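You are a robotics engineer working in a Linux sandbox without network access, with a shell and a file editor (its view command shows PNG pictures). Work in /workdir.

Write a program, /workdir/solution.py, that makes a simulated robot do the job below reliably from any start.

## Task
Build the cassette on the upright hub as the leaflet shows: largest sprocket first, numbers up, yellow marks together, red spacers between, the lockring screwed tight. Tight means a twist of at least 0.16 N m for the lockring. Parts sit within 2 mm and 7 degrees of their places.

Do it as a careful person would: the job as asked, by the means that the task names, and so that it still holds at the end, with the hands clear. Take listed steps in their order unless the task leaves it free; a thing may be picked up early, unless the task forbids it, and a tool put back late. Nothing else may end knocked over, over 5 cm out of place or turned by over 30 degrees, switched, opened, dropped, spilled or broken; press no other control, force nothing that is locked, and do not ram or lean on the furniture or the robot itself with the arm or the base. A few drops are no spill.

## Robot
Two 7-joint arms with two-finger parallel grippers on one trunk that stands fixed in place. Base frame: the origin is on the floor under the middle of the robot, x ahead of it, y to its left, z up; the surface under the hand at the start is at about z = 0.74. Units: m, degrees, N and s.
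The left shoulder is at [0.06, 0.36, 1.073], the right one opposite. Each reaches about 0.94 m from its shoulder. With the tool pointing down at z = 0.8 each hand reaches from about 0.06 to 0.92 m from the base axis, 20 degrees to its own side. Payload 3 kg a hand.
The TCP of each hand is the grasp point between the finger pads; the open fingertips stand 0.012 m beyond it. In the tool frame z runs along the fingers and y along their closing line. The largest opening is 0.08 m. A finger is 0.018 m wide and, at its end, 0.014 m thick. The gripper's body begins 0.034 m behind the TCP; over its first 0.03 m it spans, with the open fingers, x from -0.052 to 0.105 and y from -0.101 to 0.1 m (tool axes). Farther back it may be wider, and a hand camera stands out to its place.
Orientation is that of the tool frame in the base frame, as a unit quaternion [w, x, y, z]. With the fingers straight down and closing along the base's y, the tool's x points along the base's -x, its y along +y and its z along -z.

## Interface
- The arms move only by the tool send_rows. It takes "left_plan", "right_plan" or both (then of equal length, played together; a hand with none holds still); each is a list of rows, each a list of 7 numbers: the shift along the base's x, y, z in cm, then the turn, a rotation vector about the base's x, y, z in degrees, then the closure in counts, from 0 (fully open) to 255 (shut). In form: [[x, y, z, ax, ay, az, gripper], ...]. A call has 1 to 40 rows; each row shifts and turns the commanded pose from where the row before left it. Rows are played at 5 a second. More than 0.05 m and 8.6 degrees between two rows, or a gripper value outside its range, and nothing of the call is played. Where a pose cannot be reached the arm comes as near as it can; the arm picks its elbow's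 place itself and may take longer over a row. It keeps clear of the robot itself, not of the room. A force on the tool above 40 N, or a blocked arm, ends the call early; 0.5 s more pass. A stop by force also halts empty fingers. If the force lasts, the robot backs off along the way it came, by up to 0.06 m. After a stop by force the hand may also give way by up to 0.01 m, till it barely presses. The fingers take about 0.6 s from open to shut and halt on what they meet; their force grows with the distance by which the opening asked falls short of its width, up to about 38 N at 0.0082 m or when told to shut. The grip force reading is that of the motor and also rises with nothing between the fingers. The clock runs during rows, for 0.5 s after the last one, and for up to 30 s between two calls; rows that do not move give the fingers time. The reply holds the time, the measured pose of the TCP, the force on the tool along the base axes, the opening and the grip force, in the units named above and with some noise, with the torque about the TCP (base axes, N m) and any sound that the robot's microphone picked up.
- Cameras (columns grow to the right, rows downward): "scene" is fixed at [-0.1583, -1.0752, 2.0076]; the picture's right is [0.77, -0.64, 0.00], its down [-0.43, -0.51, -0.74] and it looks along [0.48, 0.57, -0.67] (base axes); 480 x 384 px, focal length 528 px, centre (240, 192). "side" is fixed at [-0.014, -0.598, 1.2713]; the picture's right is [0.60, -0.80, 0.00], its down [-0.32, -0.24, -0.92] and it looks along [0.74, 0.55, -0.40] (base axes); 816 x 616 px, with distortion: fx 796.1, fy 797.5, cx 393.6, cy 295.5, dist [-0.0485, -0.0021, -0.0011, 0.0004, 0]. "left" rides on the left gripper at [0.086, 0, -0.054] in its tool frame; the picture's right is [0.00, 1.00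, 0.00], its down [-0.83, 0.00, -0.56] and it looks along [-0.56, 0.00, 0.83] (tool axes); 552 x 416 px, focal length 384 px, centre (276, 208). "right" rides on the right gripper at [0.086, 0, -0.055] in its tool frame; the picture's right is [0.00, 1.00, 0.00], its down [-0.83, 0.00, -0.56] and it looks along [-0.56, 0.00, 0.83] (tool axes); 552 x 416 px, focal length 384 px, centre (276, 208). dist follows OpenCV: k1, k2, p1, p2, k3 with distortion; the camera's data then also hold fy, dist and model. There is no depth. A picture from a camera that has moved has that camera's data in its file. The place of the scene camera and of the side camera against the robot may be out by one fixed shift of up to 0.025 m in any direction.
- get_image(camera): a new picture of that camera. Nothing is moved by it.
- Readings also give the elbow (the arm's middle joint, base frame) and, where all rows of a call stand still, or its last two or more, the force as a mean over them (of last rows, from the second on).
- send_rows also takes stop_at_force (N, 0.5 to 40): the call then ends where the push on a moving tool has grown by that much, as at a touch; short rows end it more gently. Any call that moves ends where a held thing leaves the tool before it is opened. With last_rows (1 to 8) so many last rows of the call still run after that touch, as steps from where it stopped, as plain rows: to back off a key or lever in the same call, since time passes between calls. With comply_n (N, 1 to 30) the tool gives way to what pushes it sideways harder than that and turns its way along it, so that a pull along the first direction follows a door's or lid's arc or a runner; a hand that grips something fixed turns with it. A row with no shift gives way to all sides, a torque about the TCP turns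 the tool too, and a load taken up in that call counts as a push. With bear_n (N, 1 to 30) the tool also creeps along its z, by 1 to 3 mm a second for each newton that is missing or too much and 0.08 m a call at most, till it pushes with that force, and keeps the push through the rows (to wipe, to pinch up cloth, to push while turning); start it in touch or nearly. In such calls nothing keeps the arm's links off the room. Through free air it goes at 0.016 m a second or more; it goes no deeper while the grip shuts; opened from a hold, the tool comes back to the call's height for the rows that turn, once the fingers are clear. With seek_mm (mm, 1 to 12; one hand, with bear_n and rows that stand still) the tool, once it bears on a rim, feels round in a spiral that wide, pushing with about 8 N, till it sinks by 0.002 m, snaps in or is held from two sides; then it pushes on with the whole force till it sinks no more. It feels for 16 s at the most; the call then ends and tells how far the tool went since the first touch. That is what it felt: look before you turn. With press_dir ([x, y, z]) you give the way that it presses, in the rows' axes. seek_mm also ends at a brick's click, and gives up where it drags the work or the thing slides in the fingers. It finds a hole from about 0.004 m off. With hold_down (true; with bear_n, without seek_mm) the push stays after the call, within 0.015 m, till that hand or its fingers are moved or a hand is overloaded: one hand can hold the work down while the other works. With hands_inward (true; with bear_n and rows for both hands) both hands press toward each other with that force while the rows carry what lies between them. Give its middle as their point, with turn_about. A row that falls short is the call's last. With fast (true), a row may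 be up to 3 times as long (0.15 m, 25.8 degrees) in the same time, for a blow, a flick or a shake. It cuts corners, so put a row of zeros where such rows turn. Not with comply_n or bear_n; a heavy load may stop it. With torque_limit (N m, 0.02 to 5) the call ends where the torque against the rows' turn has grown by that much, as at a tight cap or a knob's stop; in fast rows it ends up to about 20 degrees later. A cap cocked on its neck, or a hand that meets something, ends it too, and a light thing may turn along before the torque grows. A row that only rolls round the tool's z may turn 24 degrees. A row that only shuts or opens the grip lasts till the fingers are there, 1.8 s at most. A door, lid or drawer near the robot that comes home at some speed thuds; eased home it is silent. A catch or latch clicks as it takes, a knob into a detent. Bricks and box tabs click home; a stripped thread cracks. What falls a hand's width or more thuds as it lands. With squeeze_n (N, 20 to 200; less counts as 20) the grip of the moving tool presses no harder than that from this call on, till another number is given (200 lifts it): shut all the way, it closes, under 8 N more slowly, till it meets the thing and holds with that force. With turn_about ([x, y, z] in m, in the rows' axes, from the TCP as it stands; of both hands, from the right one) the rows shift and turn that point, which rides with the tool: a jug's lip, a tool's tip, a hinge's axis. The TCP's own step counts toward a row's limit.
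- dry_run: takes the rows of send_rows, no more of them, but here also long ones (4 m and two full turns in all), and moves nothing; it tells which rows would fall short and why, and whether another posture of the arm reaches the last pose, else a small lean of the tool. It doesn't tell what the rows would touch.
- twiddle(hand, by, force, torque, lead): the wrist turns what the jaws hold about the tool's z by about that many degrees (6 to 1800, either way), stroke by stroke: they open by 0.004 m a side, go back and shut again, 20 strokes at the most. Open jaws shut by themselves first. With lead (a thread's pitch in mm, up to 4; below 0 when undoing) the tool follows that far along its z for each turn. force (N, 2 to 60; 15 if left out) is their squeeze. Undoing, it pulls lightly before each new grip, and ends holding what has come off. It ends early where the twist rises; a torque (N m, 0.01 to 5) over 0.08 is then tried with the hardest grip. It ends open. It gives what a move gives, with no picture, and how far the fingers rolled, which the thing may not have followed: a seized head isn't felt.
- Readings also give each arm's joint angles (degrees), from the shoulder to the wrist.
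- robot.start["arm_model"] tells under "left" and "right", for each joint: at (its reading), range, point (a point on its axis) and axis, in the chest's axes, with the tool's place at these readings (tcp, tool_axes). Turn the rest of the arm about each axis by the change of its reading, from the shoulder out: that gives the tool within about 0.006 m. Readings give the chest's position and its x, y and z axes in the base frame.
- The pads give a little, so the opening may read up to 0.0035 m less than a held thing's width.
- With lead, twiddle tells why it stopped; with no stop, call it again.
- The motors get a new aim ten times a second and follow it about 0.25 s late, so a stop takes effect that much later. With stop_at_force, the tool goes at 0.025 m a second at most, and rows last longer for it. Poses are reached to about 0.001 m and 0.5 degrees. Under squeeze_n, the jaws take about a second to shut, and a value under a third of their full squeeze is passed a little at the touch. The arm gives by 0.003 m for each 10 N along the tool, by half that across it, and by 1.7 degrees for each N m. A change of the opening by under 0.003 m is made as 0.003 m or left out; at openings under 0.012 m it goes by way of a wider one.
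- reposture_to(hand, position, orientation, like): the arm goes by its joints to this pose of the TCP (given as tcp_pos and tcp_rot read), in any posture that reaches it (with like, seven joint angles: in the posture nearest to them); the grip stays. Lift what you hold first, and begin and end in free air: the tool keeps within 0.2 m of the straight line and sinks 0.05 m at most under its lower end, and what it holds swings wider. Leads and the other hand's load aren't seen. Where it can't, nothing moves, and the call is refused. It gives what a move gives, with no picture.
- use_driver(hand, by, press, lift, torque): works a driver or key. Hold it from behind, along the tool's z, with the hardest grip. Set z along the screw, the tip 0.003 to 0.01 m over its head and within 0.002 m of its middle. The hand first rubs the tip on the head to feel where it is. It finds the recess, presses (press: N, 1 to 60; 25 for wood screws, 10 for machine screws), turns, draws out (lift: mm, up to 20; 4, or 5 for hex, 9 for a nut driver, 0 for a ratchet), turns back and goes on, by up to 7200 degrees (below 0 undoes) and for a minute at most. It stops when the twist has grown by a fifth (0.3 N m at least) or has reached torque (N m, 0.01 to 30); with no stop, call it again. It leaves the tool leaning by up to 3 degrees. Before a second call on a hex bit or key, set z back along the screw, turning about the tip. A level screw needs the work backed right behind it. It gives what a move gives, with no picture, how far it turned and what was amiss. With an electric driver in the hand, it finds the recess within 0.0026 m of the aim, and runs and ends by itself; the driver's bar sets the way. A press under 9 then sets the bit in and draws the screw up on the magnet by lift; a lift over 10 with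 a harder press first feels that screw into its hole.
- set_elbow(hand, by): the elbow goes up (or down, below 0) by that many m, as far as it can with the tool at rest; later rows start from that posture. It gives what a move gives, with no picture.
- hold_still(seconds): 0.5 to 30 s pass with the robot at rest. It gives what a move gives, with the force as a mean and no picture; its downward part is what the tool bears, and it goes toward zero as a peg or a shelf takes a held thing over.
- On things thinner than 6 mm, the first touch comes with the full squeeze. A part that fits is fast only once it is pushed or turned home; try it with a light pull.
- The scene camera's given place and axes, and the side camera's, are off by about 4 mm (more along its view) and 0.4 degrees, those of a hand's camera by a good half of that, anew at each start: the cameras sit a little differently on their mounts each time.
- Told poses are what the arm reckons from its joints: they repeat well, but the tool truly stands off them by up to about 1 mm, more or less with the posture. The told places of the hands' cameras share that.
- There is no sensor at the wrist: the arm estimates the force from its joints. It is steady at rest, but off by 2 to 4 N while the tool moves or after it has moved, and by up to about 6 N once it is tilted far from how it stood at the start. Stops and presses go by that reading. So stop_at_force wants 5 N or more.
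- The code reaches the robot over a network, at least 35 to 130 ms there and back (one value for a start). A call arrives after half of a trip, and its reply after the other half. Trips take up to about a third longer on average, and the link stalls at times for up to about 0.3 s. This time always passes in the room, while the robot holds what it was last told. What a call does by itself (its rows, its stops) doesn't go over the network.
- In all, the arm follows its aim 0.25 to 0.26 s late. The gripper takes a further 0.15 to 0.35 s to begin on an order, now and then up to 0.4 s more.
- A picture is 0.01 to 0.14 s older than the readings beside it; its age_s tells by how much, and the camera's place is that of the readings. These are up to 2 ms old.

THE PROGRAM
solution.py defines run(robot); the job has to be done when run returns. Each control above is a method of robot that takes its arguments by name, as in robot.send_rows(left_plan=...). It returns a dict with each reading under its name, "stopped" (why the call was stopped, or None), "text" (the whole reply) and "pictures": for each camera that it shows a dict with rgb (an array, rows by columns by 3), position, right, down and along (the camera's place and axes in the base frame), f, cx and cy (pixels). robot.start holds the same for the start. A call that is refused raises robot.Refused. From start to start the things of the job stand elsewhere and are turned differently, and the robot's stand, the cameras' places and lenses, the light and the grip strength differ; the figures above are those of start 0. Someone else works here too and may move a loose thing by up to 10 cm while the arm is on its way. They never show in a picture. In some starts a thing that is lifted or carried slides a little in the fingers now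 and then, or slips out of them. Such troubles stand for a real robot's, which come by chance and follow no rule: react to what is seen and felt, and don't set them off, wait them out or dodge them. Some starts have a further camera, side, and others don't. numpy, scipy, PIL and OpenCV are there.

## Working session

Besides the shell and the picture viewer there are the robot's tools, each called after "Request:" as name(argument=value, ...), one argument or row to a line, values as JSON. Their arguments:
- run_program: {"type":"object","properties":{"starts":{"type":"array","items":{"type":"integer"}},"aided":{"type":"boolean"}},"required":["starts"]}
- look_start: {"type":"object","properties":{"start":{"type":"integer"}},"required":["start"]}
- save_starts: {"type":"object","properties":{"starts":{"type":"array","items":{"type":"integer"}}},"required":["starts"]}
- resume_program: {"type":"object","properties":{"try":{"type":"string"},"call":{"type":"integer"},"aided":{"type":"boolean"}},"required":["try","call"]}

Start 0 reads:
clock: 0.0
left_tcp_pos: [0.6093, 0.1717, 1.1617]
left_tcp_rot: [0.0, 0.0, 1.0, 0.0]
left_wrist_force: [0.0, 0.0, 0.0]
left_ft_torque: [0.0, 0.0, 0.0]
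left_gripper_width: 0.0802
left_finger_force: 0.0
left_joint angles: [13.4, 3.2, 5.7, 101.2, -0.3, 75.6, 19.2]
left_elbow: [0.155, 0.3291, 1.384]
right_tcp_pos: [0.5699, -0.2317, 1.173]
right_tcp_rot: [0.0, 0.0, 1.0, 0.0]
right_wrist_force: [0.0, 0.0, 0.0]
right_ft_torque: [0.0, 0.0, 0.0]
right_gripper_width: 0.0802
right_finger_force: 0.1
right_joint angles: [8.5, -6.7, 5.3, 111.2, 0.7, 75.5, 13.6]
right_elbow: [0.1029, -0.3459, 1.3962]
chest position: [-0.0001, 0.0002, 1.0729]
chest axes: [[1.0, 0.0, 0.0], [0.0, 1.0, 0.0], [0.0, 0.0, 1.0]]
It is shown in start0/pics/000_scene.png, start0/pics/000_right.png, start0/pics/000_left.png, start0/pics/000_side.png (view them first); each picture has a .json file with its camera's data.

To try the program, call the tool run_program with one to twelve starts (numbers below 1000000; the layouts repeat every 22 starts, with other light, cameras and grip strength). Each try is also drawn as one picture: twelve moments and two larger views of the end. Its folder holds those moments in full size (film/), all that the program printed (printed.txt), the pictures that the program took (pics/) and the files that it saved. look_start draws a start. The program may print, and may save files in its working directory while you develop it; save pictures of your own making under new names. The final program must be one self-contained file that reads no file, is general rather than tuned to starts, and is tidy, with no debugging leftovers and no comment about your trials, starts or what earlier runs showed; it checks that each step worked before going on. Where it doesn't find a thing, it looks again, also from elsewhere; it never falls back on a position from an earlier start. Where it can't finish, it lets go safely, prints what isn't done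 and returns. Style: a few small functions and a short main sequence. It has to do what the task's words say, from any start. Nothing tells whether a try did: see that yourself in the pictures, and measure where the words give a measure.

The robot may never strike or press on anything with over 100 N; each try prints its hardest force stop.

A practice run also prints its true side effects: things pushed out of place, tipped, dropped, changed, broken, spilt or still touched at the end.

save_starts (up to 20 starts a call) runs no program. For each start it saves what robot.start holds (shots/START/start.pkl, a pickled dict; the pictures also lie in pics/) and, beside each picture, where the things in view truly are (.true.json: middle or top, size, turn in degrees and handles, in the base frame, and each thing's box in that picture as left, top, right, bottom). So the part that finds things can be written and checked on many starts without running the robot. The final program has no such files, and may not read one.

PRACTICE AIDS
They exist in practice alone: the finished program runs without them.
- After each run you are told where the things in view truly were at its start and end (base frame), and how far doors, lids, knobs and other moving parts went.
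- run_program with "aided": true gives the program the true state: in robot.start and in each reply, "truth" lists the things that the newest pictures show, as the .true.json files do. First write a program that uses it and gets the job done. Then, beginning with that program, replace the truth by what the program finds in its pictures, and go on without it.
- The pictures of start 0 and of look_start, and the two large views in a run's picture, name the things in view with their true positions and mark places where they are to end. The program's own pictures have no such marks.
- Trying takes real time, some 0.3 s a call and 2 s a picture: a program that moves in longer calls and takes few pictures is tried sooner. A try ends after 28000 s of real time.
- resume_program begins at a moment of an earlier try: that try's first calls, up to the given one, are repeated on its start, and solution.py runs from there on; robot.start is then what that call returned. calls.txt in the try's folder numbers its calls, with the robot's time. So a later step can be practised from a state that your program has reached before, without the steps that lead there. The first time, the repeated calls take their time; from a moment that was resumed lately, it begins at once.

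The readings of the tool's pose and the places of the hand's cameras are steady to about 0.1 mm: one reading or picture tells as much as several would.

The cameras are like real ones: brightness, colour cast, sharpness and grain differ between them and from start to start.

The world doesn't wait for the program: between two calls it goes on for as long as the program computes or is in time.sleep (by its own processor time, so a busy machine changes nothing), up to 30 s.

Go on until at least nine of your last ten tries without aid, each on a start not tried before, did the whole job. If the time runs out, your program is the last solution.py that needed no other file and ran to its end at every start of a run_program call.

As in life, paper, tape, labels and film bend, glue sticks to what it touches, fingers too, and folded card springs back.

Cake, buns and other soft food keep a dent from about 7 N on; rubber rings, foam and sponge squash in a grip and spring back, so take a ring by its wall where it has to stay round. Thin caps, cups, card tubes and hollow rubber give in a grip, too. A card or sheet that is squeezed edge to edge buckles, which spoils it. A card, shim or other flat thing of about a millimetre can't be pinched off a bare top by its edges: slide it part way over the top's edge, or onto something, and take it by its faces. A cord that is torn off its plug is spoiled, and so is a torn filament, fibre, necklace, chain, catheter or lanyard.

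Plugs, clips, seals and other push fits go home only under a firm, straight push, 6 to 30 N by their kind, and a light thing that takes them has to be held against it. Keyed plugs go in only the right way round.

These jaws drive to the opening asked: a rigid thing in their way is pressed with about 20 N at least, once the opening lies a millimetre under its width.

```bash
cd /workdir; ls -laR . | head -50; cat start0/pics/*.json; nproc; free -g; python3 -c "import cv2, scipy, numpy; print(cv2.__version__, scipy.__version__, numpy.__version__)"
```

```text
.:
total 16
drwxr-xr-x  4 agent agent 4096 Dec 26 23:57 .
drwxr-xr-x 22 root  root  4096 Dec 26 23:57 ..
drwxr-xr-x  2 agent agent 4096 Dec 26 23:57 pics
drwxr-xr-x  3 agent agent 4096 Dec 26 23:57 start0

./pics:
total 8
drwxr-xr-x 2 agent agent 4096 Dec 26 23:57 .
drwxr-xr-x 4 agent agent 4096 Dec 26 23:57 ..

./start0:
total 12
drwxr-xr-x 3 agent agent 4096 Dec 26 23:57 .
drwxr-xr-x 4 agent agent 4096 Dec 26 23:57 ..
drwxr-xr-x 2 agent agent 4096 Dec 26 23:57 pics

./start0/pics:
total 1780
drwxr-xr-x 2 agent agent   4096 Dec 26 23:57 .
drwxr-xr-x 3 agent agent   4096 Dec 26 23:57 ..
-rw-r--r-- 1 agent agent    193 Jan  1  1970 000_left.json
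-rw-r--r-- 1 agent agent 324030 Jan  1  1970 000_left.png
-rw-r--r-- 1 agent agent    196 Jan  1  1970 000_right.json
-rw-r--r-- 1 agent agent 378113 Jan  1  1970 000_right.png
-rw-r--r-- 1 agent agent    198 Jan  1  1970 000_scene.json
-rw-r--r-- 1 agent agent 295823 Jan  1  1970 000_scene.png
-rw-r--r-- 1 agent agent    275 Jan  1  1970 000_side.json
-rw-r--r-- 1 agent agent 786966 Jan  1  1970 000_side.png
{"position": [0.5242, 0.1714, 1.2168], "right": [0.0003, 1.0, 0.0003], "down": [0.8272, -0.0003, 0.562], "along": [0.562, 0.0001, -0.8272], "f": 384.3, "cx": 276.0, "cy": 208.0, "age_s": 0.127}{"position": [0.4842, -0.2307, 1.2276], "right": [0.0009, 1.0, 0.0006], "down": [0.8275, -0.0011, 0.5614], "along": [0.5614, -0.0001, -0.8275], "f": 384.3, "cx": 276.0, "cy": 208.0, "age_s": 0.12}{"position": [-0.1583, -1.0752, 2.0076], "right": [0.765, -0.644, 0.0], "down": [-0.4322, -0.5135, -0.7413], "along": [0.4774, 0.5671, -0.6712], "f": 527.5, "cx": 240.0, "cy": 192.0, "age_s": 0.118}{"position": [-0.014, -0.598, 1.2713], "right": [0.5957, -0.8032, 0.0], "down": [-0.321, -0.238, -0.9167], "along": [0.7363, 0.546, -0.3996], "f": 796.1, "cx": 393.6, "cy": 295.5, "fy": 797.5, "dist": [-0.0485, -0.0021, -0.0011, 0.0004, 0], "model": "radial", "age_s": 0.114}2
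               total        used        free      shared  buff/cache   available
Mem:               3           0           3           0           0           3
Swap:              0           0           0
4.12.0 1.16.1 2.3.5
```

View /workdir/start0/pics/000_scene.png

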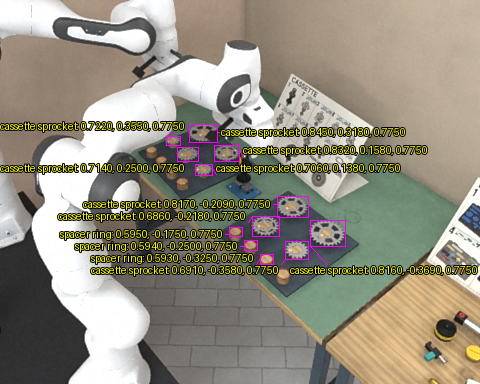

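View /workdir/start0/pics/000_side.png

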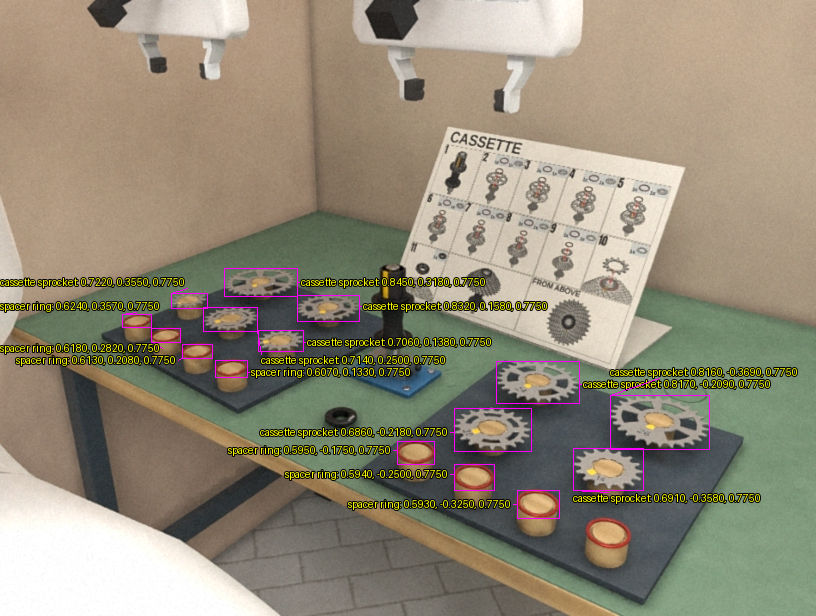

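View /workdir/start0/pics/000_left.png

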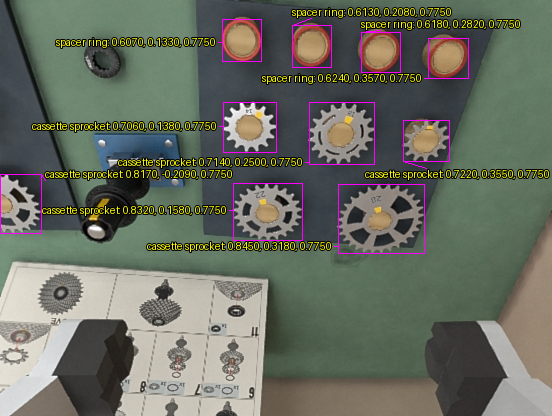

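View /workdir/start0/pics/000_right.png

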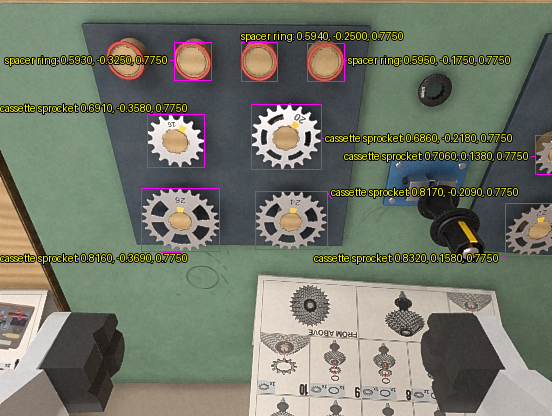

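Request:
save_starts(
  starts=[0,1,2,3,4,5,6,7,8,9,10,11,12,13,14,15,16,17,18,19],
)

```text
shots/0: start.pkl, pics/000_scene.true.json, pics/000_right.true.json, pics/000_left.true.json, pics/000_side.true.json
shots/1: start.pkl, pics/000_scene.true.json, pics/000_right.true.json, pics/000_left.true.json, pics/000_side.true.json
shots/2: start.pkl, pics/000_scene.true.json, pics/000_right.true.json, pics/000_left.true.json, pics/000_side.true.json
shots/3: start.pkl, pics/000_scene.true.json, pics/000_right.true.json, pics/000_left.true.json, pics/000_side.true.json
shots/4: start.pkl, pics/000_scene.true.json, pics/000_right.true.json, pics/000_left.true.json, pics/000_side.true.json
shots/5: start.pkl, pics/000_scene.true.json, pics/000_right.true.json, pics/000_left.true.json, pics/000_side.true.json
shots/6: start.pkl, pics/000_scene.true.json, pics/000_right.true.json, pics/000_left.true.json, pics/000_side.true.json
shots/7: start.pkl, pics/000_scene.true.json, pics/000_right.true.json, pics/000_left.true.json, pics/000_side.true.json
shots/8: start.pkl, pics/000_scene.true.json, pics/000_right.true.json, pics/000_left.true.json, pics/000_side.true.json
shots/9: start.pkl, pics/000_scene.true.json, pics/000_right.true.json, pics/000_left.true.json, pics/000_side.true.json
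shots/10: start.pkl, pics/000_scene.true.json, pics/000_right.true.json, pics/000_left.true.json, pics/000_side.true.json
shots/11: start.pkl, pics/000_scene.true.json, pics/000_right.true.json, pics/000_left.true.json, pics/000_side.true.json
shots/12: start.pkl, pics/000_scene.true.json, pics/000_right.true.json, pics/000_left.true.json, pics/000_side.true.json
shots/13: start.pkl, pics/000_scene.true.json, pics/000_right.true.json, pics/000_left.true.json, pics/000_side.true.json
shots/14: start.pkl, pics/000_scene.true.json, pics/000_right.true.json, pics/000_left.true.json, pics/000_side.true.json
shots/15: start.pkl, pics/000_scene.true.json, pics/000_right.true.json, pics/000_left.true.json, pics/000_side.true.json
shots/16: start.pkl, pics/000_scene.true.json, pics/000_right.true.json, pics/000_left.true.json, pics/000_side.true.json
shots/17: start.pkl, pics/000_scene.true.json, pics/000_right.true.json, pics/000_left.true.json, pics/000_side.true.json
shots/18: start.pkl, pics/000_scene.true.json, pics/000_right.true.json, pics/000_left.true.json, pics/000_side.true.json
shots/19: start.pkl, pics/000_scene.true.json, pics/000_right.true.json, pics/000_left.true.json, pics/000_side.true.json
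```

```bash
cd /workdir; ls -R shots | head -40; cat shots/0/pics/*left*.true.json
```

```text
shots:
0
1
10
11
12
13
14
15
16
17
18
19
2
3
4
5
6
7
8
9

shots/0:
pics
start.pkl

shots/0/pics:
000_left.json
000_left.png
000_left.true.json
000_right.json
000_right.png
000_right.true.json
000_scene.json
000_scene.png
000_scene.true.json
000_side.json
000_side.png
000_side.true.json

{"time_s": 0.0, "things": [{"name": "cassette sprocket", "centre": [0.845, 0.318, 0.775], "size": [0.119, 0.117, 0.002], "yaw": -73.0, "tilt": 0, "foot_top_z": [0.774, 0.776], "box": [338, 184, 424, 253]}, {"name": "cassette sprocket", "centre": [0.832, 0.158, 0.775], "size": [0.095, 0.093, 0.002], "yaw": -73.0, "tilt": 0, "foot_top_z": [0.774, 0.776], "box": [233, 183, 302, 240]}, {"name": "cassette sprocket", "centre": [0.722, 0.355, 0.775], "size": [0.055, 0.054, 0.002], "yaw": -93.0, "tilt": 0, "foot_top_z": [0.774, 0.776], "box": [403, 120, 449, 161]}, {"name": "cassette sprocket", "centre": [0.714, 0.25, 0.775], "size": [0.079, 0.078, 0.002], "yaw": -109.0, "tilt": 0, "foot_top_z": [0.774, 0.776], "box": [309, 102, 374, 164]}, {"name": "cassette sprocket", "centre": [0.706, 0.138, 0.775], "size": [0.063, 0.062, 0.002], "yaw": -126.0, "tilt": 0, "foot_top_z": [0.774, 0.776], "box": [223, 102, 276, 152]}, {"name": "spacer ring", "centre": [0.624, 0.357, 0.775], "size": [0.041, 0.041, 0.003], "yaw": -94.0, "tilt": 0, "foot_top_z": [0.774, 0.777], "box": [428, 38, 468, 78]}, {"name": "spacer ring", "centre": [0.618, 0.282, 0.775], "size": [0.041, 0.041, 0.003], "yaw": -94.0, "tilt": 0, "foot_top_z": [0.774, 0.777], "box": [361, 32, 400, 72]}, {"name": "spacer ring", "centre": [0.613, 0.208, 0.775], "size": [0.041, 0.041, 0.003], "yaw": -94.0, "tilt": 0, "foot_top_z": [0.774, 0.777], "box": [292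, 25, 331, 67]}, {"name": "spacer ring", "centre": [0.607, 0.133, 0.775], "size": [0.041, 0.041, 0.003], "yaw": -94.0, "tilt": 0, "foot_top_z": [0.774, 0.777], "box": [222, 19, 261, 61]}, {"name": "cassette sprocket", "centre": [0.817, -0.209, 0.775], "size": [0.103, 0.101, 0.002], "yaw": -99.0, "tilt": 0, "foot_top_z": [0.774, 0.776], "box": [0, 174, 41, 233]}, {"name": "cassette sprocket", "centre": [0.816, -0.369, 0.775], "size": [0.111, 0.109, 0.002], "yaw": -97.0, "tilt": 0, "foot_top_z": [0.774, 0.776]}, {"name": "cassette sprocket", "centre": [0.686, -0.218, 0.775], "size": [0.087, 0.085, 0.002], "yaw": -122.0, "tilt": 0, "foot_top_z": [0.774, 0.776]}, {"name": "cassette sprocket", "centre": [0.691, -0.358, 0.775], "size": [0.071, 0.07, 0.002], "yaw": -122.0, "tilt": 0, "foot_top_z": [0.774, 0.776]}, {"name": "spacer ring", "centre": [0.595, -0.175, 0.775], "size": [0.041, 0.041, 0.003], "yaw": -90.0, "tilt": 0, "foot_top_z": [0.774, 0.777]}, {"name": "spacer ring", "centre": [0.594, -0.25, 0.775], "size": [0.041, 0.041, 0.003], "yaw": -90.0, "tilt": 0, "foot_top_z": [0.774, 0.777]}, {"name": "spacer ring", "centre": [0.593, -0.325, 0.775], "size": [0.041, 0.041, 0.003], "yaw": -90.0, "tilt": 0, "foot_top_z": [0.774, 0.777]}]}
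```

```bash
cd /workdir; python3 -c "
import pickle,json
s=pickle.load(open('shots/0/start.pkl','rb'))
for k,v in s.items():
    if k=='pictures':
        for c,p in v.items(): print(c,{a:(b if a!='rgb' else b.shape) for a,b in p.items()})
    else: print(k,repr(v))
import glob
for i in range(20):
    seen={}
    for f in sorted(glob.glob(f'shots/{i}/pics/*.true.json')):
        for t in json.load(open(f))['things']:
            seen[(t['name'],tuple(t['centre']))]=t
    print('start',i,len(seen),set(k[0] for k in seen))
    if i<4:
        for t in seen.values(): print('  ',t['name'],t['centre'],t['size'],t['yaw'],t['tilt'],t['foot_top_z'])
"

```

```text
stopped None
text 'clock: 0.0\nleft_tcp_pos: [0.6093, 0.1717, 1.1617]\nleft_tcp_rot: [0.0, 0.0, 1.0, 0.0]\nleft_wrist_force: [0.0, 0.0, 0.0]\nleft_ft_torque: [0.0, 0.0, 0.0]\nleft_gripper_width: 0.0802\nleft_finger_force: 0.0\nleft_joint angles: [13.4, 3.2, 5.7, 101.2, -0.3, 75.6, 19.2]\nleft_elbow: [0.155, 0.3291, 1.384]\nright_tcp_pos: [0.5699, -0.2317, 1.173]\nright_tcp_rot: [0.0, 0.0, 1.0, 0.0]\nright_wrist_force: [0.0, 0.0, 0.0]\nright_ft_torque: [0.0, 0.0, 0.0]\nright_gripper_width: 0.0802\nright_finger_force: 0.1\nright_joint angles: [8.5, -6.7, 5.3, 111.2, 0.7, 75.5, 13.6]\nright_elbow: [0.1029, -0.3459, 1.3962]\nchest position: [-0.0001, 0.0002, 1.0729]\nchest axes: [[1.0, 0.0, 0.0], [0.0, 1.0, 0.0], [0.0, 0.0, 1.0]]'
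clock 0.0
left_tcp_pos [0.6093, 0.1717, 1.1617]
left_tcp_rot [0.0, 0.0, 1.0, 0.0]
left_wrist_force [0.0, 0.0, 0.0]
left_ft_torque [0.0, 0.0, 0.0]
left_gripper_width 0.0802
left_finger_force 0.0
left_joint angles [13.4, 3.2, 5.7, 101.2, -0.3, 75.6, 19.2]
left_elbow [0.155, 0.3291, 1.384]
right_tcp_pos [0.5699, -0.2317, 1.173]
right_tcp_rot [0.0, 0.0, 1.0, 0.0]
right_wrist_force [0.0, 0.0, 0.0]
right_ft_torque [0.0, 0.0, 0.0]
right_gripper_width 0.0802
right_finger_force 0.1
right_joint angles [8.5, -6.7, 5.3, 111.2, 0.7, 75.5, 13.6]
right_elbow [0.1029, -0.3459, 1.3962]
chest position [-0.0001, 0.0002, 1.0729]
chest axes [[1.0, 0.0, 0.0], [0.0, 1.0, 0.0], [0.0, 0.0, 1.0]]
scene {'position': array([-0.1583, -1.0752,  2.0076]), 'right': array([ 0.765, -0.644,  0.   ]), 'down': array([-0.4322, -0.5135, -0.7413]), 'along': array([ 0.4774,  0.5671, -0.6712]), 'f': 527.5, 'cx': 240.0, 'cy': 192.0, 'age_s': 0.118, 'rgb': (384, 480, 3)}
right {'position': array([ 0.4842, -0.2307,  1.2276]), 'right': array([9.e-04, 1.e+00, 6.e-04]), 'down': array([ 0.8275, -0.0011,  0.5614]), 'along': array([ 5.614e-01, -1.000e-04, -8.275e-01]), 'f': 384.3, 'cx': 276.0, 'cy': 208.0, 'age_s': 0.12, 'rgb': (416, 552, 3)}
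left {'position': array([0.5242, 0.1714, 1.2168]), 'right': array([3.e-04, 1.e+00, 3.e-04]), 'down': array([ 8.272e-01, -3.000e-04,  5.620e-01]), 'along': array([ 5.620e-01,  1.000e-04, -8.272e-01]), 'f': 384.3, 'cx': 276.0, 'cy': 208.0, 'age_s': 0.127, 'rgb': (416, 552, 3)}
side {'position': array([-0.014 , -0.598 ,  1.2713]), 'right': array([ 0.5957, -0.8032,  0.    ]), 'down': array([-0.321 , -0.238 , -0.9167]), 'along': array([ 0.7363,  0.546 , -0.3996]), 'f': 796.1, 'cx': 393.6, 'cy': 295.5, 'fy': 797.5, 'dist': array([-0.0485, -0.0021, -0.0011,  0.0004,  0.    ]), 'model': 'radial', 'age_s': 0.114, 'rgb': (616, 816, 3)}
arm_model {'left': {'at': [13.41, 3.21, 5.66, 101.17, -0.33, 75.63, 19.17], 'range': [[-164.0, 164.0], [-99.0, 99.0], [-164.0, 164.0], [6.0, 174.0], [-164.0, 164.0], [-33.0, 179.0], [-209.0, 119.0]], 'point': [[0.06, 0.36, 0.0], [0.06, 0.36, 0.0], [0.0772, 0.3559, 0.3155], [0.1551, 0.329, 0.3109], [0.526, 0.2007, 0.2956], [0.526, 0.2007, 0.2956], [0.6091, 0.1718, 0.1886]], 'axis': [[0.0, 0.0, -1.0], [0.2319, 0.9727, 0.0], [-0.0545, 0.013, -0.9984], [0.3266, 0.9451, -0.0055], [-0.9152, 0.3177, 0.2481], [0.328, 0.9447, 0.0001], [-0.0001, -0.0001, 1.0]], 'slides': [False, False, False, False, False, False, False], 'tcp': [0.6091, 0.1718, 0.0886], 'tool_axes': [[-1.0, -0.0003, -0.0001], [-0.0003, 1.0, 0.0001], [0.0001, 0.0001, -1.0]]}, 'right': {'at': [8.53, -6.67, 5.29, 111.15, 0.65, 75.5, 13.63], 'range': [[-164.0, 164.0], [-99.0, 99.0], [-164.0, 164.0], [6.0, 174.0], [-164.0, 164.0], [-33.0, 179.0], [-209.0, 119.0]], 'point': [[0.06, -0.36, 0.0], [0.06, -0.36, 0.0], [0.0237, -0.3654, 0.3139], [0.1033, -0.3458, 0.3234], [0.4844, -0.2525, 0.307], [0.4844, -0.2525, 0.307], [0.5699, -0.2317, 0.2]], 'axis': [[0.0, 0.0, 1.0], [-0.1483, 0.9889, 0.0], [-0.1149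, -0.0172, 0.9932], [-0.2383, 0.9711, -0.0107], [0.9408, 0.2281, -0.2506], [-0.2355, 0.9719, 0.0004], [-0.0003, 0.0003, -1.0]], 'slides': [False, False, False, False, False, False, False], 'tcp': [0.5699, -0.2317, 0.1], 'tool_axes': [[-1.0, 0.0002, 0.0003], [0.0002, 1.0, 0.0003], [-0.0003, 0.0003, -1.0]]}}
start 0 16 {'cassette sprocket', 'spacer ring'}
   cassette sprocket [0.845, 0.318, 0.775] [0.119, 0.117, 0.002] -73.0 0 [0.774, 0.776]
   cassette sprocket [0.832, 0.158, 0.775] [0.095, 0.093, 0.002] -73.0 0 [0.774, 0.776]
   cassette sprocket [0.722, 0.355, 0.775] [0.055, 0.054, 0.002] -93.0 0 [0.774, 0.776]
   cassette sprocket [0.714, 0.25, 0.775] [0.079, 0.078, 0.002] -109.0 0 [0.774, 0.776]
   cassette sprocket [0.706, 0.138, 0.775] [0.063, 0.062, 0.002] -126.0 0 [0.774, 0.776]
   spacer ring [0.624, 0.357, 0.775] [0.041, 0.041, 0.003] -94.0 0 [0.774, 0.777]
   spacer ring [0.618, 0.282, 0.775] [0.041, 0.041, 0.003] -94.0 0 [0.774, 0.777]
   spacer ring [0.613, 0.208, 0.775] [0.041, 0.041, 0.003] -94.0 0 [0.774, 0.777]
   spacer ring [0.607, 0.133, 0.775] [0.041, 0.041, 0.003] -94.0 0 [0.774, 0.777]
   cassette sprocket [0.817, -0.209, 0.775] [0.103, 0.101, 0.002] -99.0 0 [0.774, 0.776]
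   cassette sprocket [0.816, -0.369, 0.775] [0.111, 0.109, 0.002] -97.0 0 [0.774, 0.776]
   cassette sprocket [0.686, -0.218, 0.775] [0.087, 0.085, 0.002] -122.0 0 [0.774, 0.776]
   cassette sprocket [0.691, -0.358, 0.775] [0.071, 0.07, 0.002] -122.0 0 [0.774, 0.776]
   spacer ring [0.595, -0.175, 0.775] [0.041, 0.041, 0.003] -90.0 0 [0.774, 0.777]
   spacer ring [0.594, -0.25, 0.775] [0.041, 0.041, 0.003] -90.0 0 [0.774, 0.777]
   spacer ring [0.593, -0.325, 0.775] [0.041, 0.041, 0.003] -90.0 0 [0.774, 0.777]
start 1 16 {'cassette sprocket', 'spacer ring'}
   cassette sprocket [0.873, 0.459, 0.775] [0.119, 0.117, 0.002] -70.0 0 [0.774, 0.776]
   cassette sprocket [0.868, 0.299, 0.775] [0.095, 0.093, 0.002] -70.0 0 [0.774, 0.776]
   cassette sprocket [0.749, 0.491, 0.775] [0.055, 0.054, 0.002] -91.0 0 [0.774, 0.776]
   cassette sprocket [0.745, 0.385, 0.775] [0.079, 0.078, 0.002] -107.0 0 [0.774, 0.776]
   cassette sprocket [0.742, 0.273, 0.775] [0.063, 0.062, 0.002] -123.0 0 [0.774, 0.776]
   spacer ring [0.65, 0.489, 0.775] [0.041, 0.041, 0.003] -92.0 0 [0.774, 0.777]
   spacer ring [0.648, 0.414, 0.775] [0.041, 0.041, 0.003] -92.0 0 [0.774, 0.777]
   spacer ring [0.646, 0.339, 0.775] [0.041, 0.041, 0.003] -92.0 0 [0.774, 0.777]
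   spacer ring [0.644, 0.264, 0.775] [0.041, 0.041, 0.003] -92.0 0 [0.774, 0.777]
   cassette sprocket [0.863, -0.127, 0.775] [0.103, 0.101, 0.002] -95.0 0 [0.774, 0.776]
   cassette sprocket [0.871, -0.287, 0.775] [0.111, 0.109, 0.002] -93.0 0 [0.774, 0.776]
   cassette sprocket [0.733, -0.144, 0.775] [0.087, 0.085, 0.002] -119.0 0 [0.774, 0.776]
   cassette sprocket [0.746, -0.283, 0.775] [0.071, 0.07, 0.002] -119.0 0 [0.774, 0.776]
   spacer ring [0.639, -0.106, 0.775] [0.041, 0.041, 0.003] -87.0 0 [0.774, 0.777]
   spacer ring [0.643, -0.181, 0.775] [0.041, 0.041, 0.003] -87.0 0 [0.774, 0.777]
   spacer ring [0.646, -0.256, 0.775] [0.041, 0.041, 0.003] -87.0 0 [0.774, 0.777]
start 2 16 {'cassette sprocket', 'spacer ring'}
   cassette sprocket [0.861, 0.32, 0.775] [0.119, 0.117, 0.002] -65.0 0 [0.774, 0.776]
   cassette sprocket [0.87, 0.16, 0.775] [0.095, 0.093, 0.002] -65.0 0 [0.774, 0.776]
   cassette sprocket [0.734, 0.341, 0.775] [0.055, 0.054, 0.002] -86.0 0 [0.774, 0.776]
   cassette sprocket [0.74, 0.235, 0.775] [0.079, 0.078, 0.002] -102.0 0 [0.774, 0.776]
   cassette sprocket [0.747, 0.123, 0.775] [0.063, 0.062, 0.002] -118.0 0 [0.774, 0.776]
   spacer ring [0.637, 0.329, 0.775] [0.041, 0.041, 0.003] -87.0 0 [0.774, 0.777]
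   spacer ring [0.641, 0.255, 0.775] [0.041, 0.041, 0.003] -87.0 0 [0.774, 0.777]
   spacer ring [0.645, 0.18, 0.775] [0.041, 0.041, 0.003] -87.0 0 [0.774, 0.777]
   spacer ring [0.65, 0.105, 0.775] [0.041, 0.041, 0.003] -87.0 0 [0.774, 0.777]
   cassette sprocket [0.848, -0.207, 0.775] [0.103, 0.101, 0.002] -107.0 0 [0.774, 0.776]
   cassette sprocket [0.823, -0.365, 0.775] [0.111, 0.109, 0.002] -105.0 0 [0.774, 0.776]
   cassette sprocket [0.717, -0.197, 0.775] [0.087, 0.085, 0.002] -131.0 0 [0.774, 0.776]
   cassette sprocket [0.701, -0.336, 0.775] [0.071, 0.07, 0.002] -130.0 0 [0.774, 0.776]
   spacer ring [0.633, -0.14, 0.775] [0.041, 0.041, 0.003] -99.0 0 [0.774, 0.777]
   spacer ring [0.621, -0.215, 0.775] [0.041, 0.041, 0.003] -99.0 0 [0.774, 0.777]
   spacer ring [0.61, -0.289, 0.775] [0.041, 0.041, 0.003] -99.0 0 [0.774, 0.777]
start 3 16 {'cassette sprocket', 'spacer ring'}
   cassette sprocket [0.837, 0.441, 0.775] [0.119, 0.117, 0.002] -69.0 0 [0.774, 0.776]
   cassette sprocket [0.835, 0.281, 0.775] [0.095, 0.093, 0.002] -69.0 0 [0.774, 0.776]
   cassette sprocket [0.712, 0.47, 0.775] [0.055, 0.054, 0.002] -90.0 0 [0.774, 0.776]
   cassette sprocket [0.711, 0.364, 0.775] [0.079, 0.078, 0.002] -106.0 0 [0.774, 0.776]
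   cassette sprocket [0.709, 0.252, 0.775] [0.063, 0.062, 0.002] -122.0 0 [0.774, 0.776]
   spacer ring [0.614, 0.466, 0.775] [0.041, 0.041, 0.003] -91.0 0 [0.774, 0.777]
   spacer ring [0.613, 0.391, 0.775] [0.041, 0.041, 0.003] -91.0 0 [0.774, 0.777]
   spacer ring [0.612, 0.316, 0.775] [0.041, 0.041, 0.003] -91.0 0 [0.774, 0.777]
   spacer ring [0.611, 0.241, 0.775] [0.041, 0.041, 0.003] -91.0 0 [0.774, 0.777]
   cassette sprocket [0.848, -0.102, 0.775] [0.103, 0.101, 0.002] -100.0 0 [0.774, 0.776]
   cassette sprocket [0.842, -0.262, 0.775] [0.111, 0.109, 0.002] -99.0 0 [0.774, 0.776]
   cassette sprocket [0.716, -0.107, 0.775] [0.087, 0.085, 0.002] -124.0 0 [0.774, 0.776]
   cassette sprocket [0.717, -0.248, 0.775] [0.071, 0.07, 0.002] -124.0 0 [0.774, 0.776]
   spacer ring [0.626, -0.062, 0.775] [0.041, 0.041, 0.003] -92.0 0 [0.774, 0.777]
   spacer ring [0.623, -0.136, 0.775] [0.041, 0.041, 0.003] -92.0 0 [0.774, 0.777]
   spacer ring [0.62, -0.211, 0.775] [0.041, 0.041, 0.003] -92.0 0 [0.774, 0.777]
start 4 16 {'cassette sprocket', 'spacer ring'}
start 5 16 {'cassette sprocket', 'spacer ring'}
start 6 16 {'cassette sprocket', 'spacer ring'}
start 7 16 {'cassette sprocket', 'spacer ring'}
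start 8 16 {'cassette sprocket', 'spacer ring'}
start 9 16 {'cassette sprocket', 'spacer ring'}
start 10 16 {'cassette sprocket', 'spacer ring'}
start 11 16 {'cassette sprocket', 'spacer ring'}
start 12 16 {'cassette sprocket', 'spacer ring'}
start 13 16 {'cassette sprocket', 'spacer ring'}
start 14 16 {'cassette sprocket', 'spacer ring'}
start 15 16 {'cassette sprocket', 'spacer ring'}
start 16 16 {'cassette sprocket', 'spacer ring'}
start 17 16 {'cassette sprocket', 'spacer ring'}
start 18 16 {'cassette sprocket', 'spacer ring'}
start 19 16 {'cassette sprocket', 'spacer ring'}
```

```bash
cd /workdir; mkdir -p v; python3 -c "
from PIL import Image
im=Image.open('shots/0/pics/000_side.png').crop((370,110,700,400)).resize((1320,1160),Image.LANCZOS); im.save('v/leaf.png')
W=Image.new('RGB',(552*2,416*4))
for j,i in enumerate(range(0,4)):
    W.paste(Image.open(f'shots/{i}/pics/000_right.png'),(0,416*j));W.paste(Image.open(f'shots/{i}/pics/000_left.png'),(552,416*j))
W.save('v/a.png')
"

```

```text
(no output)
```

View /workdir/v/leaf.png

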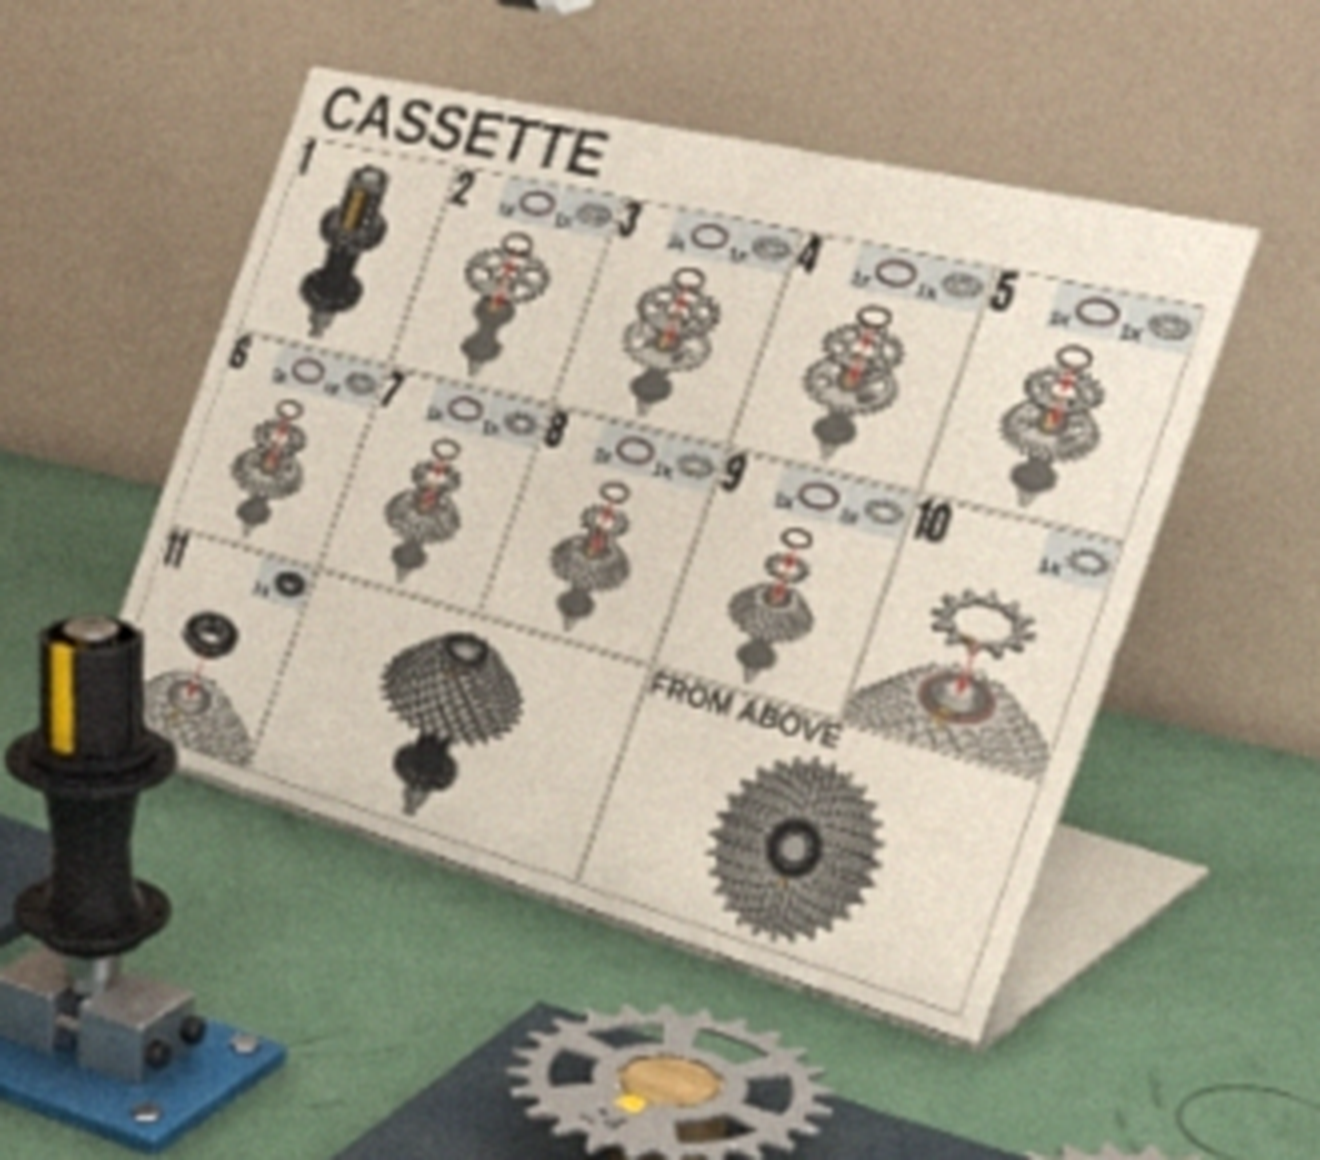

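View /workdir/v/a.png

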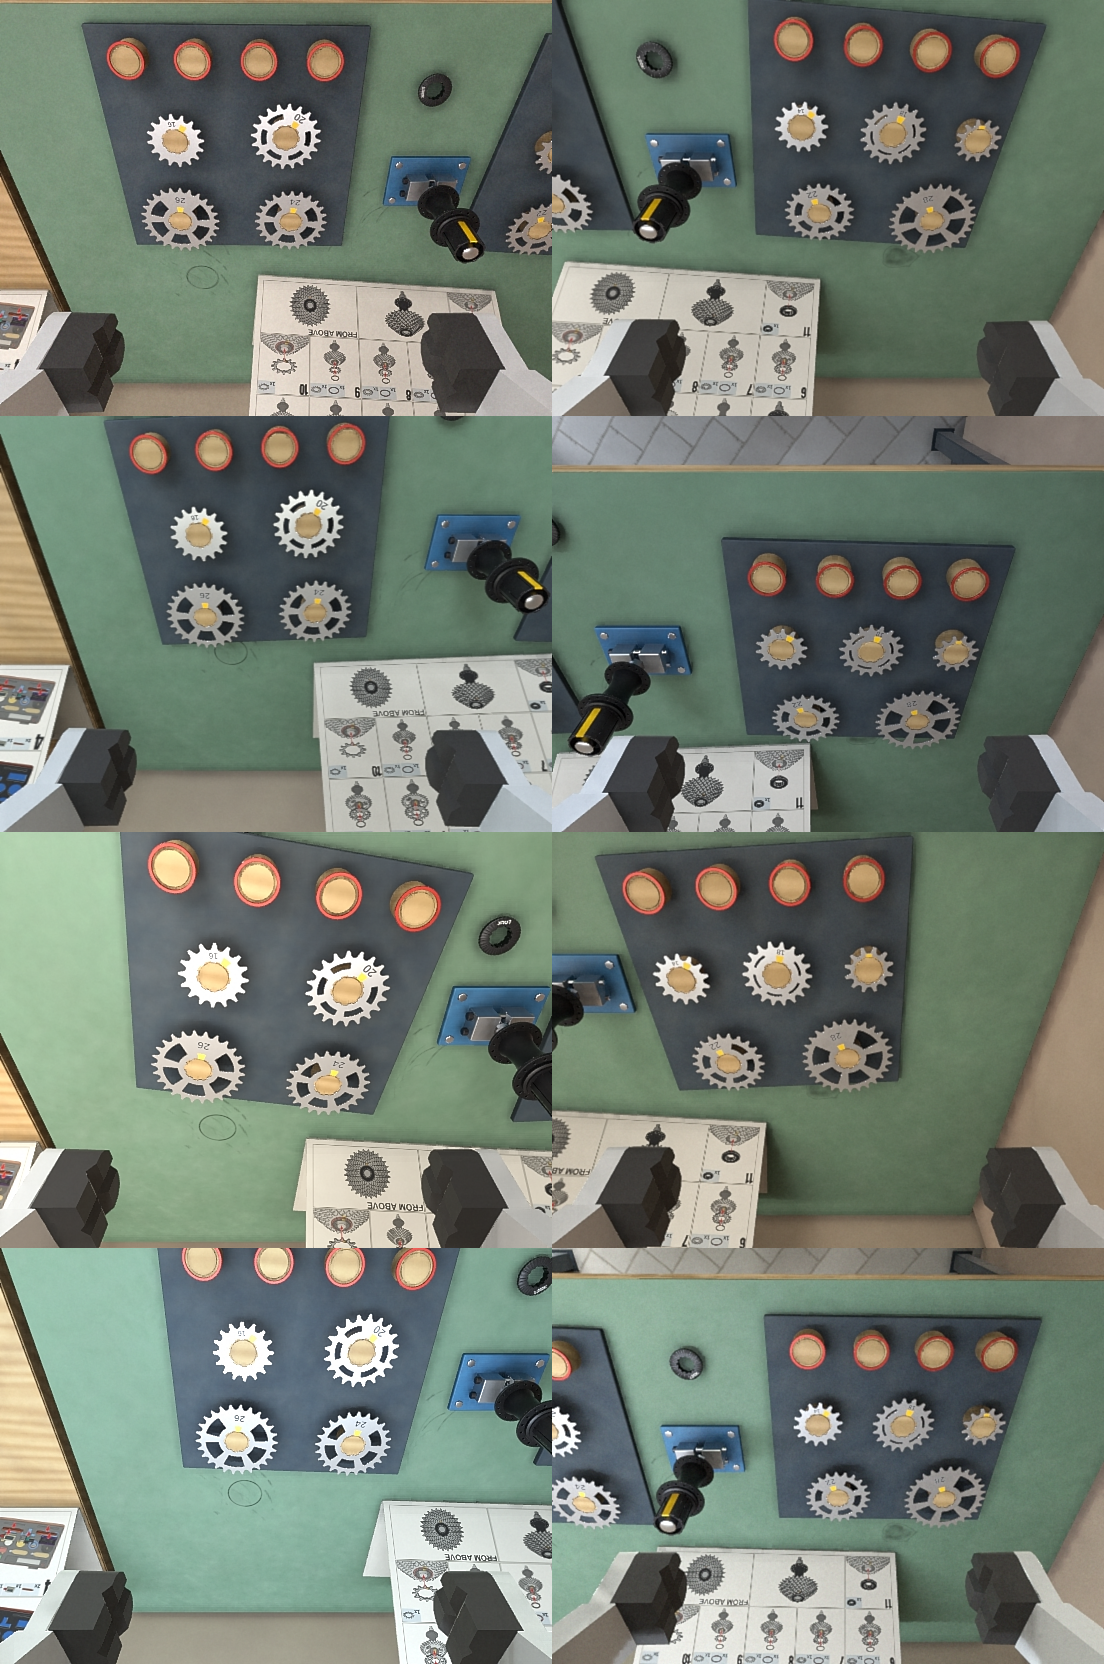

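```bash
cd /workdir; python3 -c "
from PIL import Image
import os
for k,rng in enumerate([range(4,12),range(12,20)]):
    W=Image.new('RGB',(552*4,416*4))
    for j,i in enumerate(rng):
        x=(j//4)*1104;y=(j%4)*416
        W.paste(Image.open(f'shots/{i}/pics/000_right.png'),(x,y));W.paste(Image.open(f'shots/{i}/pics/000_left.png'),(x+552,y))
    W.save(f'v/b{k}.png')
import pickle,json,glob
for i in range(20):
    s=pickle.load(open(f'shots/{i}/start.pkl','rb'))
    print(i,s['left_tcp_pos'],s['left_tcp_rot'],s['right_tcp_pos'],s['chest position'],list(s['pictures']),s['pictures']['left']['f'],s['pictures']['right']['f'],s['pictures']['left']['rgb'].shape,s['pictures']['left'].get('dist'))
    seen={}
    for f in sorted(glob.glob(f'shots/{i}/pics/*.true.json')):
        for t in json.load(open(f))['things']:
            seen[(t['name'],tuple(t['centre']))]=t
    print('    ',[ (int(t['size'][0]*1000),t['centre'],t['yaw']) for t in seen.values() if t['size'][0] in (0.119,0.111,0.063)])
"

```

```text
0 [0.6093, 0.1717, 1.1617] [0.0, 0.0, 1.0, 0.0] [0.5699, -0.2317, 1.173] [-0.0001, 0.0002, 1.0729] ['scene', 'right', 'left', 'side'] 384.3 384.3 (416, 552, 3) None
     [(119, [0.845, 0.318, 0.775], -73.0), (63, [0.706, 0.138, 0.775], -126.0), (111, [0.816, -0.369, 0.775], -97.0)]
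1 [0.5329, 0.3314, 1.0997] [0.0, 0.001, 1.0, 0.001] [0.6491, -0.1836, 1.1914] [-0.0002, -0.0001, 1.073] ['scene', 'right', 'left', 'side'] 384.3 384.3 (416, 552, 3) None
     [(119, [0.873, 0.459, 0.775], -70.0), (63, [0.742, 0.273, 0.775], -123.0), (111, [0.871, -0.287, 0.775], -93.0)]
2 [0.6344, 0.2942, 1.1321] [-0.001, 0.0, 1.0, 0.001] [0.613, -0.2732, 1.0867] [0.0002, -0.0001, 1.0731] ['scene', 'right', 'left', 'side'] 384.3 384.3 (416, 552, 3) None
     [(119, [0.861, 0.32, 0.775], -65.0), (63, [0.747, 0.123, 0.775], -118.0), (111, [0.823, -0.365, 0.775], -105.0)]
3 [0.5438, 0.2634, 1.1552] [0.0, 0.0, 1.0, 0.0] [0.6447, -0.2079, 1.1706] [0.0, -0.0002, 1.0729] ['scene', 'right', 'left', 'side'] 384.3 384.3 (416, 552, 3) None
     [(119, [0.837, 0.441, 0.775], -69.0), (63, [0.709, 0.252, 0.775], -122.0), (111, [0.842, -0.262, 0.775], -99.0)]
4 [0.557, 0.2207, 1.1391] [0.0, 0.0, 1.0, 0.0] [0.5567, -0.2678, 1.1252] [-0.0, 0.0, 1.0731] ['scene', 'right', 'left', 'side'] 384.3 384.3 (416, 552, 3) None
     [(119, [0.827, 0.265, 0.775], -70.0), (63, [0.697, 0.079, 0.775], -123.0), (111, [0.84, -0.391, 0.775], -89.0)]
5 [0.466, 0.2541, 1.1742] [0.0, 0.0, 1.0, 0.0] [0.5243, -0.2636, 1.1008] [0.0001, 0.0001, 1.0729] ['scene', 'right', 'left', 'side'] 384.3 384.3 (416, 552, 3) None
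     [(119, [0.851, 0.396, 0.775], -75.0), (63, [0.704, 0.223, 0.775], -128.0), (111, [0.858, -0.341, 0.775], -92.0)]
6 [0.4813, 0.2467, 1.1217] [0.0, -0.001, 1.0, 0.0] [0.575, -0.3154, 1.0959] [-0.0, -0.0001, 1.073] ['scene', 'right', 'left', 'side'] 384.3 384.3 (416, 552, 3) None
     [(119, [0.813, 0.377, 0.775], -67.0), (63, [0.694, 0.184, 0.775], -119.0), (111, [0.868, -0.377, 0.775], -98.0)]
7 [0.5879, 0.2362, 1.1454] [0.0, 0.0, 1.0, 0.0] [0.4891, -0.187, 1.1117] [-0.0, -0.0001, 1.073] ['scene', 'right', 'left', 'side'] 384.3 384.3 (416, 552, 3) None
     [(119, [0.833, 0.399, 0.775], -62.0), (63, [0.732, 0.195, 0.775], -114.0), (111, [0.844, -0.359, 0.775], -99.0)]
8 [0.4849, 0.202, 1.1178] [0.0, 0.0, 1.0, 0.0] [0.5999, -0.333, 1.0971] [0.0001, -0.0, 1.0729] ['scene', 'right', 'left', 'side'] 384.3 384.3 (416, 552, 3) None
     [(119, [0.842, 0.307, 0.775], -72.0), (63, [0.705, 0.125, 0.775], -125.0), (111, [0.832, -0.406, 0.775], -108.0)]
9 [0.4913, 0.236, 1.1539] [0.0, 0.0, 1.0, 0.0] [0.5498, -0.2667, 1.1444] [0.0, 0.0002, 1.0732] ['scene', 'right', 'left', 'side'] 384.3 384.3 (416, 552, 3) None
     [(119, [0.833, 0.422, 0.775], -69.0), (63, [0.707, 0.232, 0.775], -121.0), (111, [0.875, -0.358, 0.775], -95.0)]
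10 [0.5212, 0.3195, 1.0979] [0.0, 0.0, 1.0, 0.0] [0.5971, -0.1401, 1.0926] [0.0001, 0.0, 1.0731] ['scene', 'right', 'left', 'side'] 384.3 384.3 (416, 552, 3) None
     [(119, [0.859, 0.485, 0.775], -71.0), (63, [0.726, 0.3, 0.775], -123.0), (111, [0.828, -0.299, 0.775], -100.0)]
11 [0.5112, 0.1614, 1.0858] [0.0, 0.0, 1.0, 0.0] [0.6452, -0.2029, 1.1388] [-0.0001, 0.0001, 1.0729] ['scene', 'right', 'left', 'side'] 384.3 384.3 (416, 552, 3) None
     [(119, [0.846, 0.373, 0.775], -67.0), (63, [0.726, 0.18, 0.775], -120.0), (111, [0.865, -0.348, 0.775], -97.0)]
12 [0.514, 0.1929, 1.1743] [-0.001, 0.001, 1.0, 0.0] [0.5557, -0.2313, 1.1031] [0.0, -0.0001, 1.0729] ['scene', 'right', 'left', 'side'] 384.3 384.3 (416, 552, 3) None
     [(119, [0.828, 0.416, 0.775], -70.0), (63, [0.7, 0.228, 0.775], -122.0), (111, [0.864, -0.363, 0.775], -98.0)]
13 [0.6116, 0.2944, 1.1437] [0.0, 0.0, 1.0, 0.0] [0.5363, -0.2953, 1.1006] [-0.0001, -0.0001, 1.0731] ['scene', 'right', 'left', 'side'] 384.3 384.3 (416, 552, 3) None
     [(119, [0.857, 0.369, 0.775], -69.0), (63, [0.732, 0.179, 0.775], -121.0), (111, [0.833, -0.352, 0.775], -95.0)]
14 [0.4569, 0.2484, 1.1003] [0.0, 0.0, 1.0, 0.0] [0.5065, -0.2669, 1.1096] [0.0, -0.0, 1.0731] ['scene', 'right', 'left', 'side'] 384.3 384.3 (416, 552, 3) None
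     [(119, [0.83, 0.384, 0.775], -64.0), (63, [0.722, 0.184, 0.775], -116.0), (111, [0.851, -0.356, 0.775], -99.0)]
15 [0.6134, 0.2826, 1.1023] [0.0, 0.0, 1.0, -0.001] [0.5277, -0.1771, 1.0911] [0.0002, 0.0, 1.0729] ['scene', 'right', 'left', 'side'] 384.3 384.3 (416, 552, 3) None
     [(119, [0.819, 0.371, 0.775], -67.0), (63, [0.701, 0.176, 0.775], -119.0), (111, [0.868, -0.349, 0.775], -97.0)]
16 [0.5132, 0.181, 1.1256] [0.0, 0.0, 1.0, 0.0] [0.5308, -0.2268, 1.1834] [0.0002, 0.0, 1.073] ['scene', 'right', 'left', 'side'] 384.3 384.3 (416, 552, 3) None
     [(119, [0.87, 0.392, 0.775], -69.0), (63, [0.743, 0.204, 0.775], -122.0), (111, [0.849, -0.386, 0.775], -88.0)]
17 [0.5519, 0.2666, 1.1325] [0.0, 0.0, 1.0, 0.0] [0.5364, -0.2167, 1.1699] [-0.0001, 0.0001, 1.0728] ['scene', 'right', 'left', 'side'] 384.3 384.3 (416, 552, 3) None
     [(119, [0.846, 0.386, 0.775], -74.0), (63, [0.703, 0.209, 0.775], -127.0), (111, [0.853, -0.398, 0.775], -100.0)]
18 [0.5639, 0.2341, 1.1037] [-0.001, -0.001, 1.0, 0.0] [0.5239, -0.2755, 1.1656] [-0.0001, 0.0001, 1.073] ['scene', 'right', 'left', 'side'] 384.3 384.3 (416, 552, 3) None
     [(119, [0.854, 0.335, 0.775], -76.0), (63, [0.705, 0.164, 0.775], -129.0), (111, [0.85, -0.404, 0.775], -102.0)]
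19 [0.6148, 0.2177, 1.1413] [-0.001, 0.0, 1.0, 0.0] [0.4877, -0.2266, 1.1788] [-0.0002, -0.0001, 1.0731] ['scene', 'right', 'left', 'side'] 384.3 384.3 (416, 552, 3) None
     [(119, [0.85, 0.35, 0.775], -75.0), (63, [0.703, 0.176, 0.775], -128.0), (111, [0.837, -0.389, 0.775], -105.0)]
```

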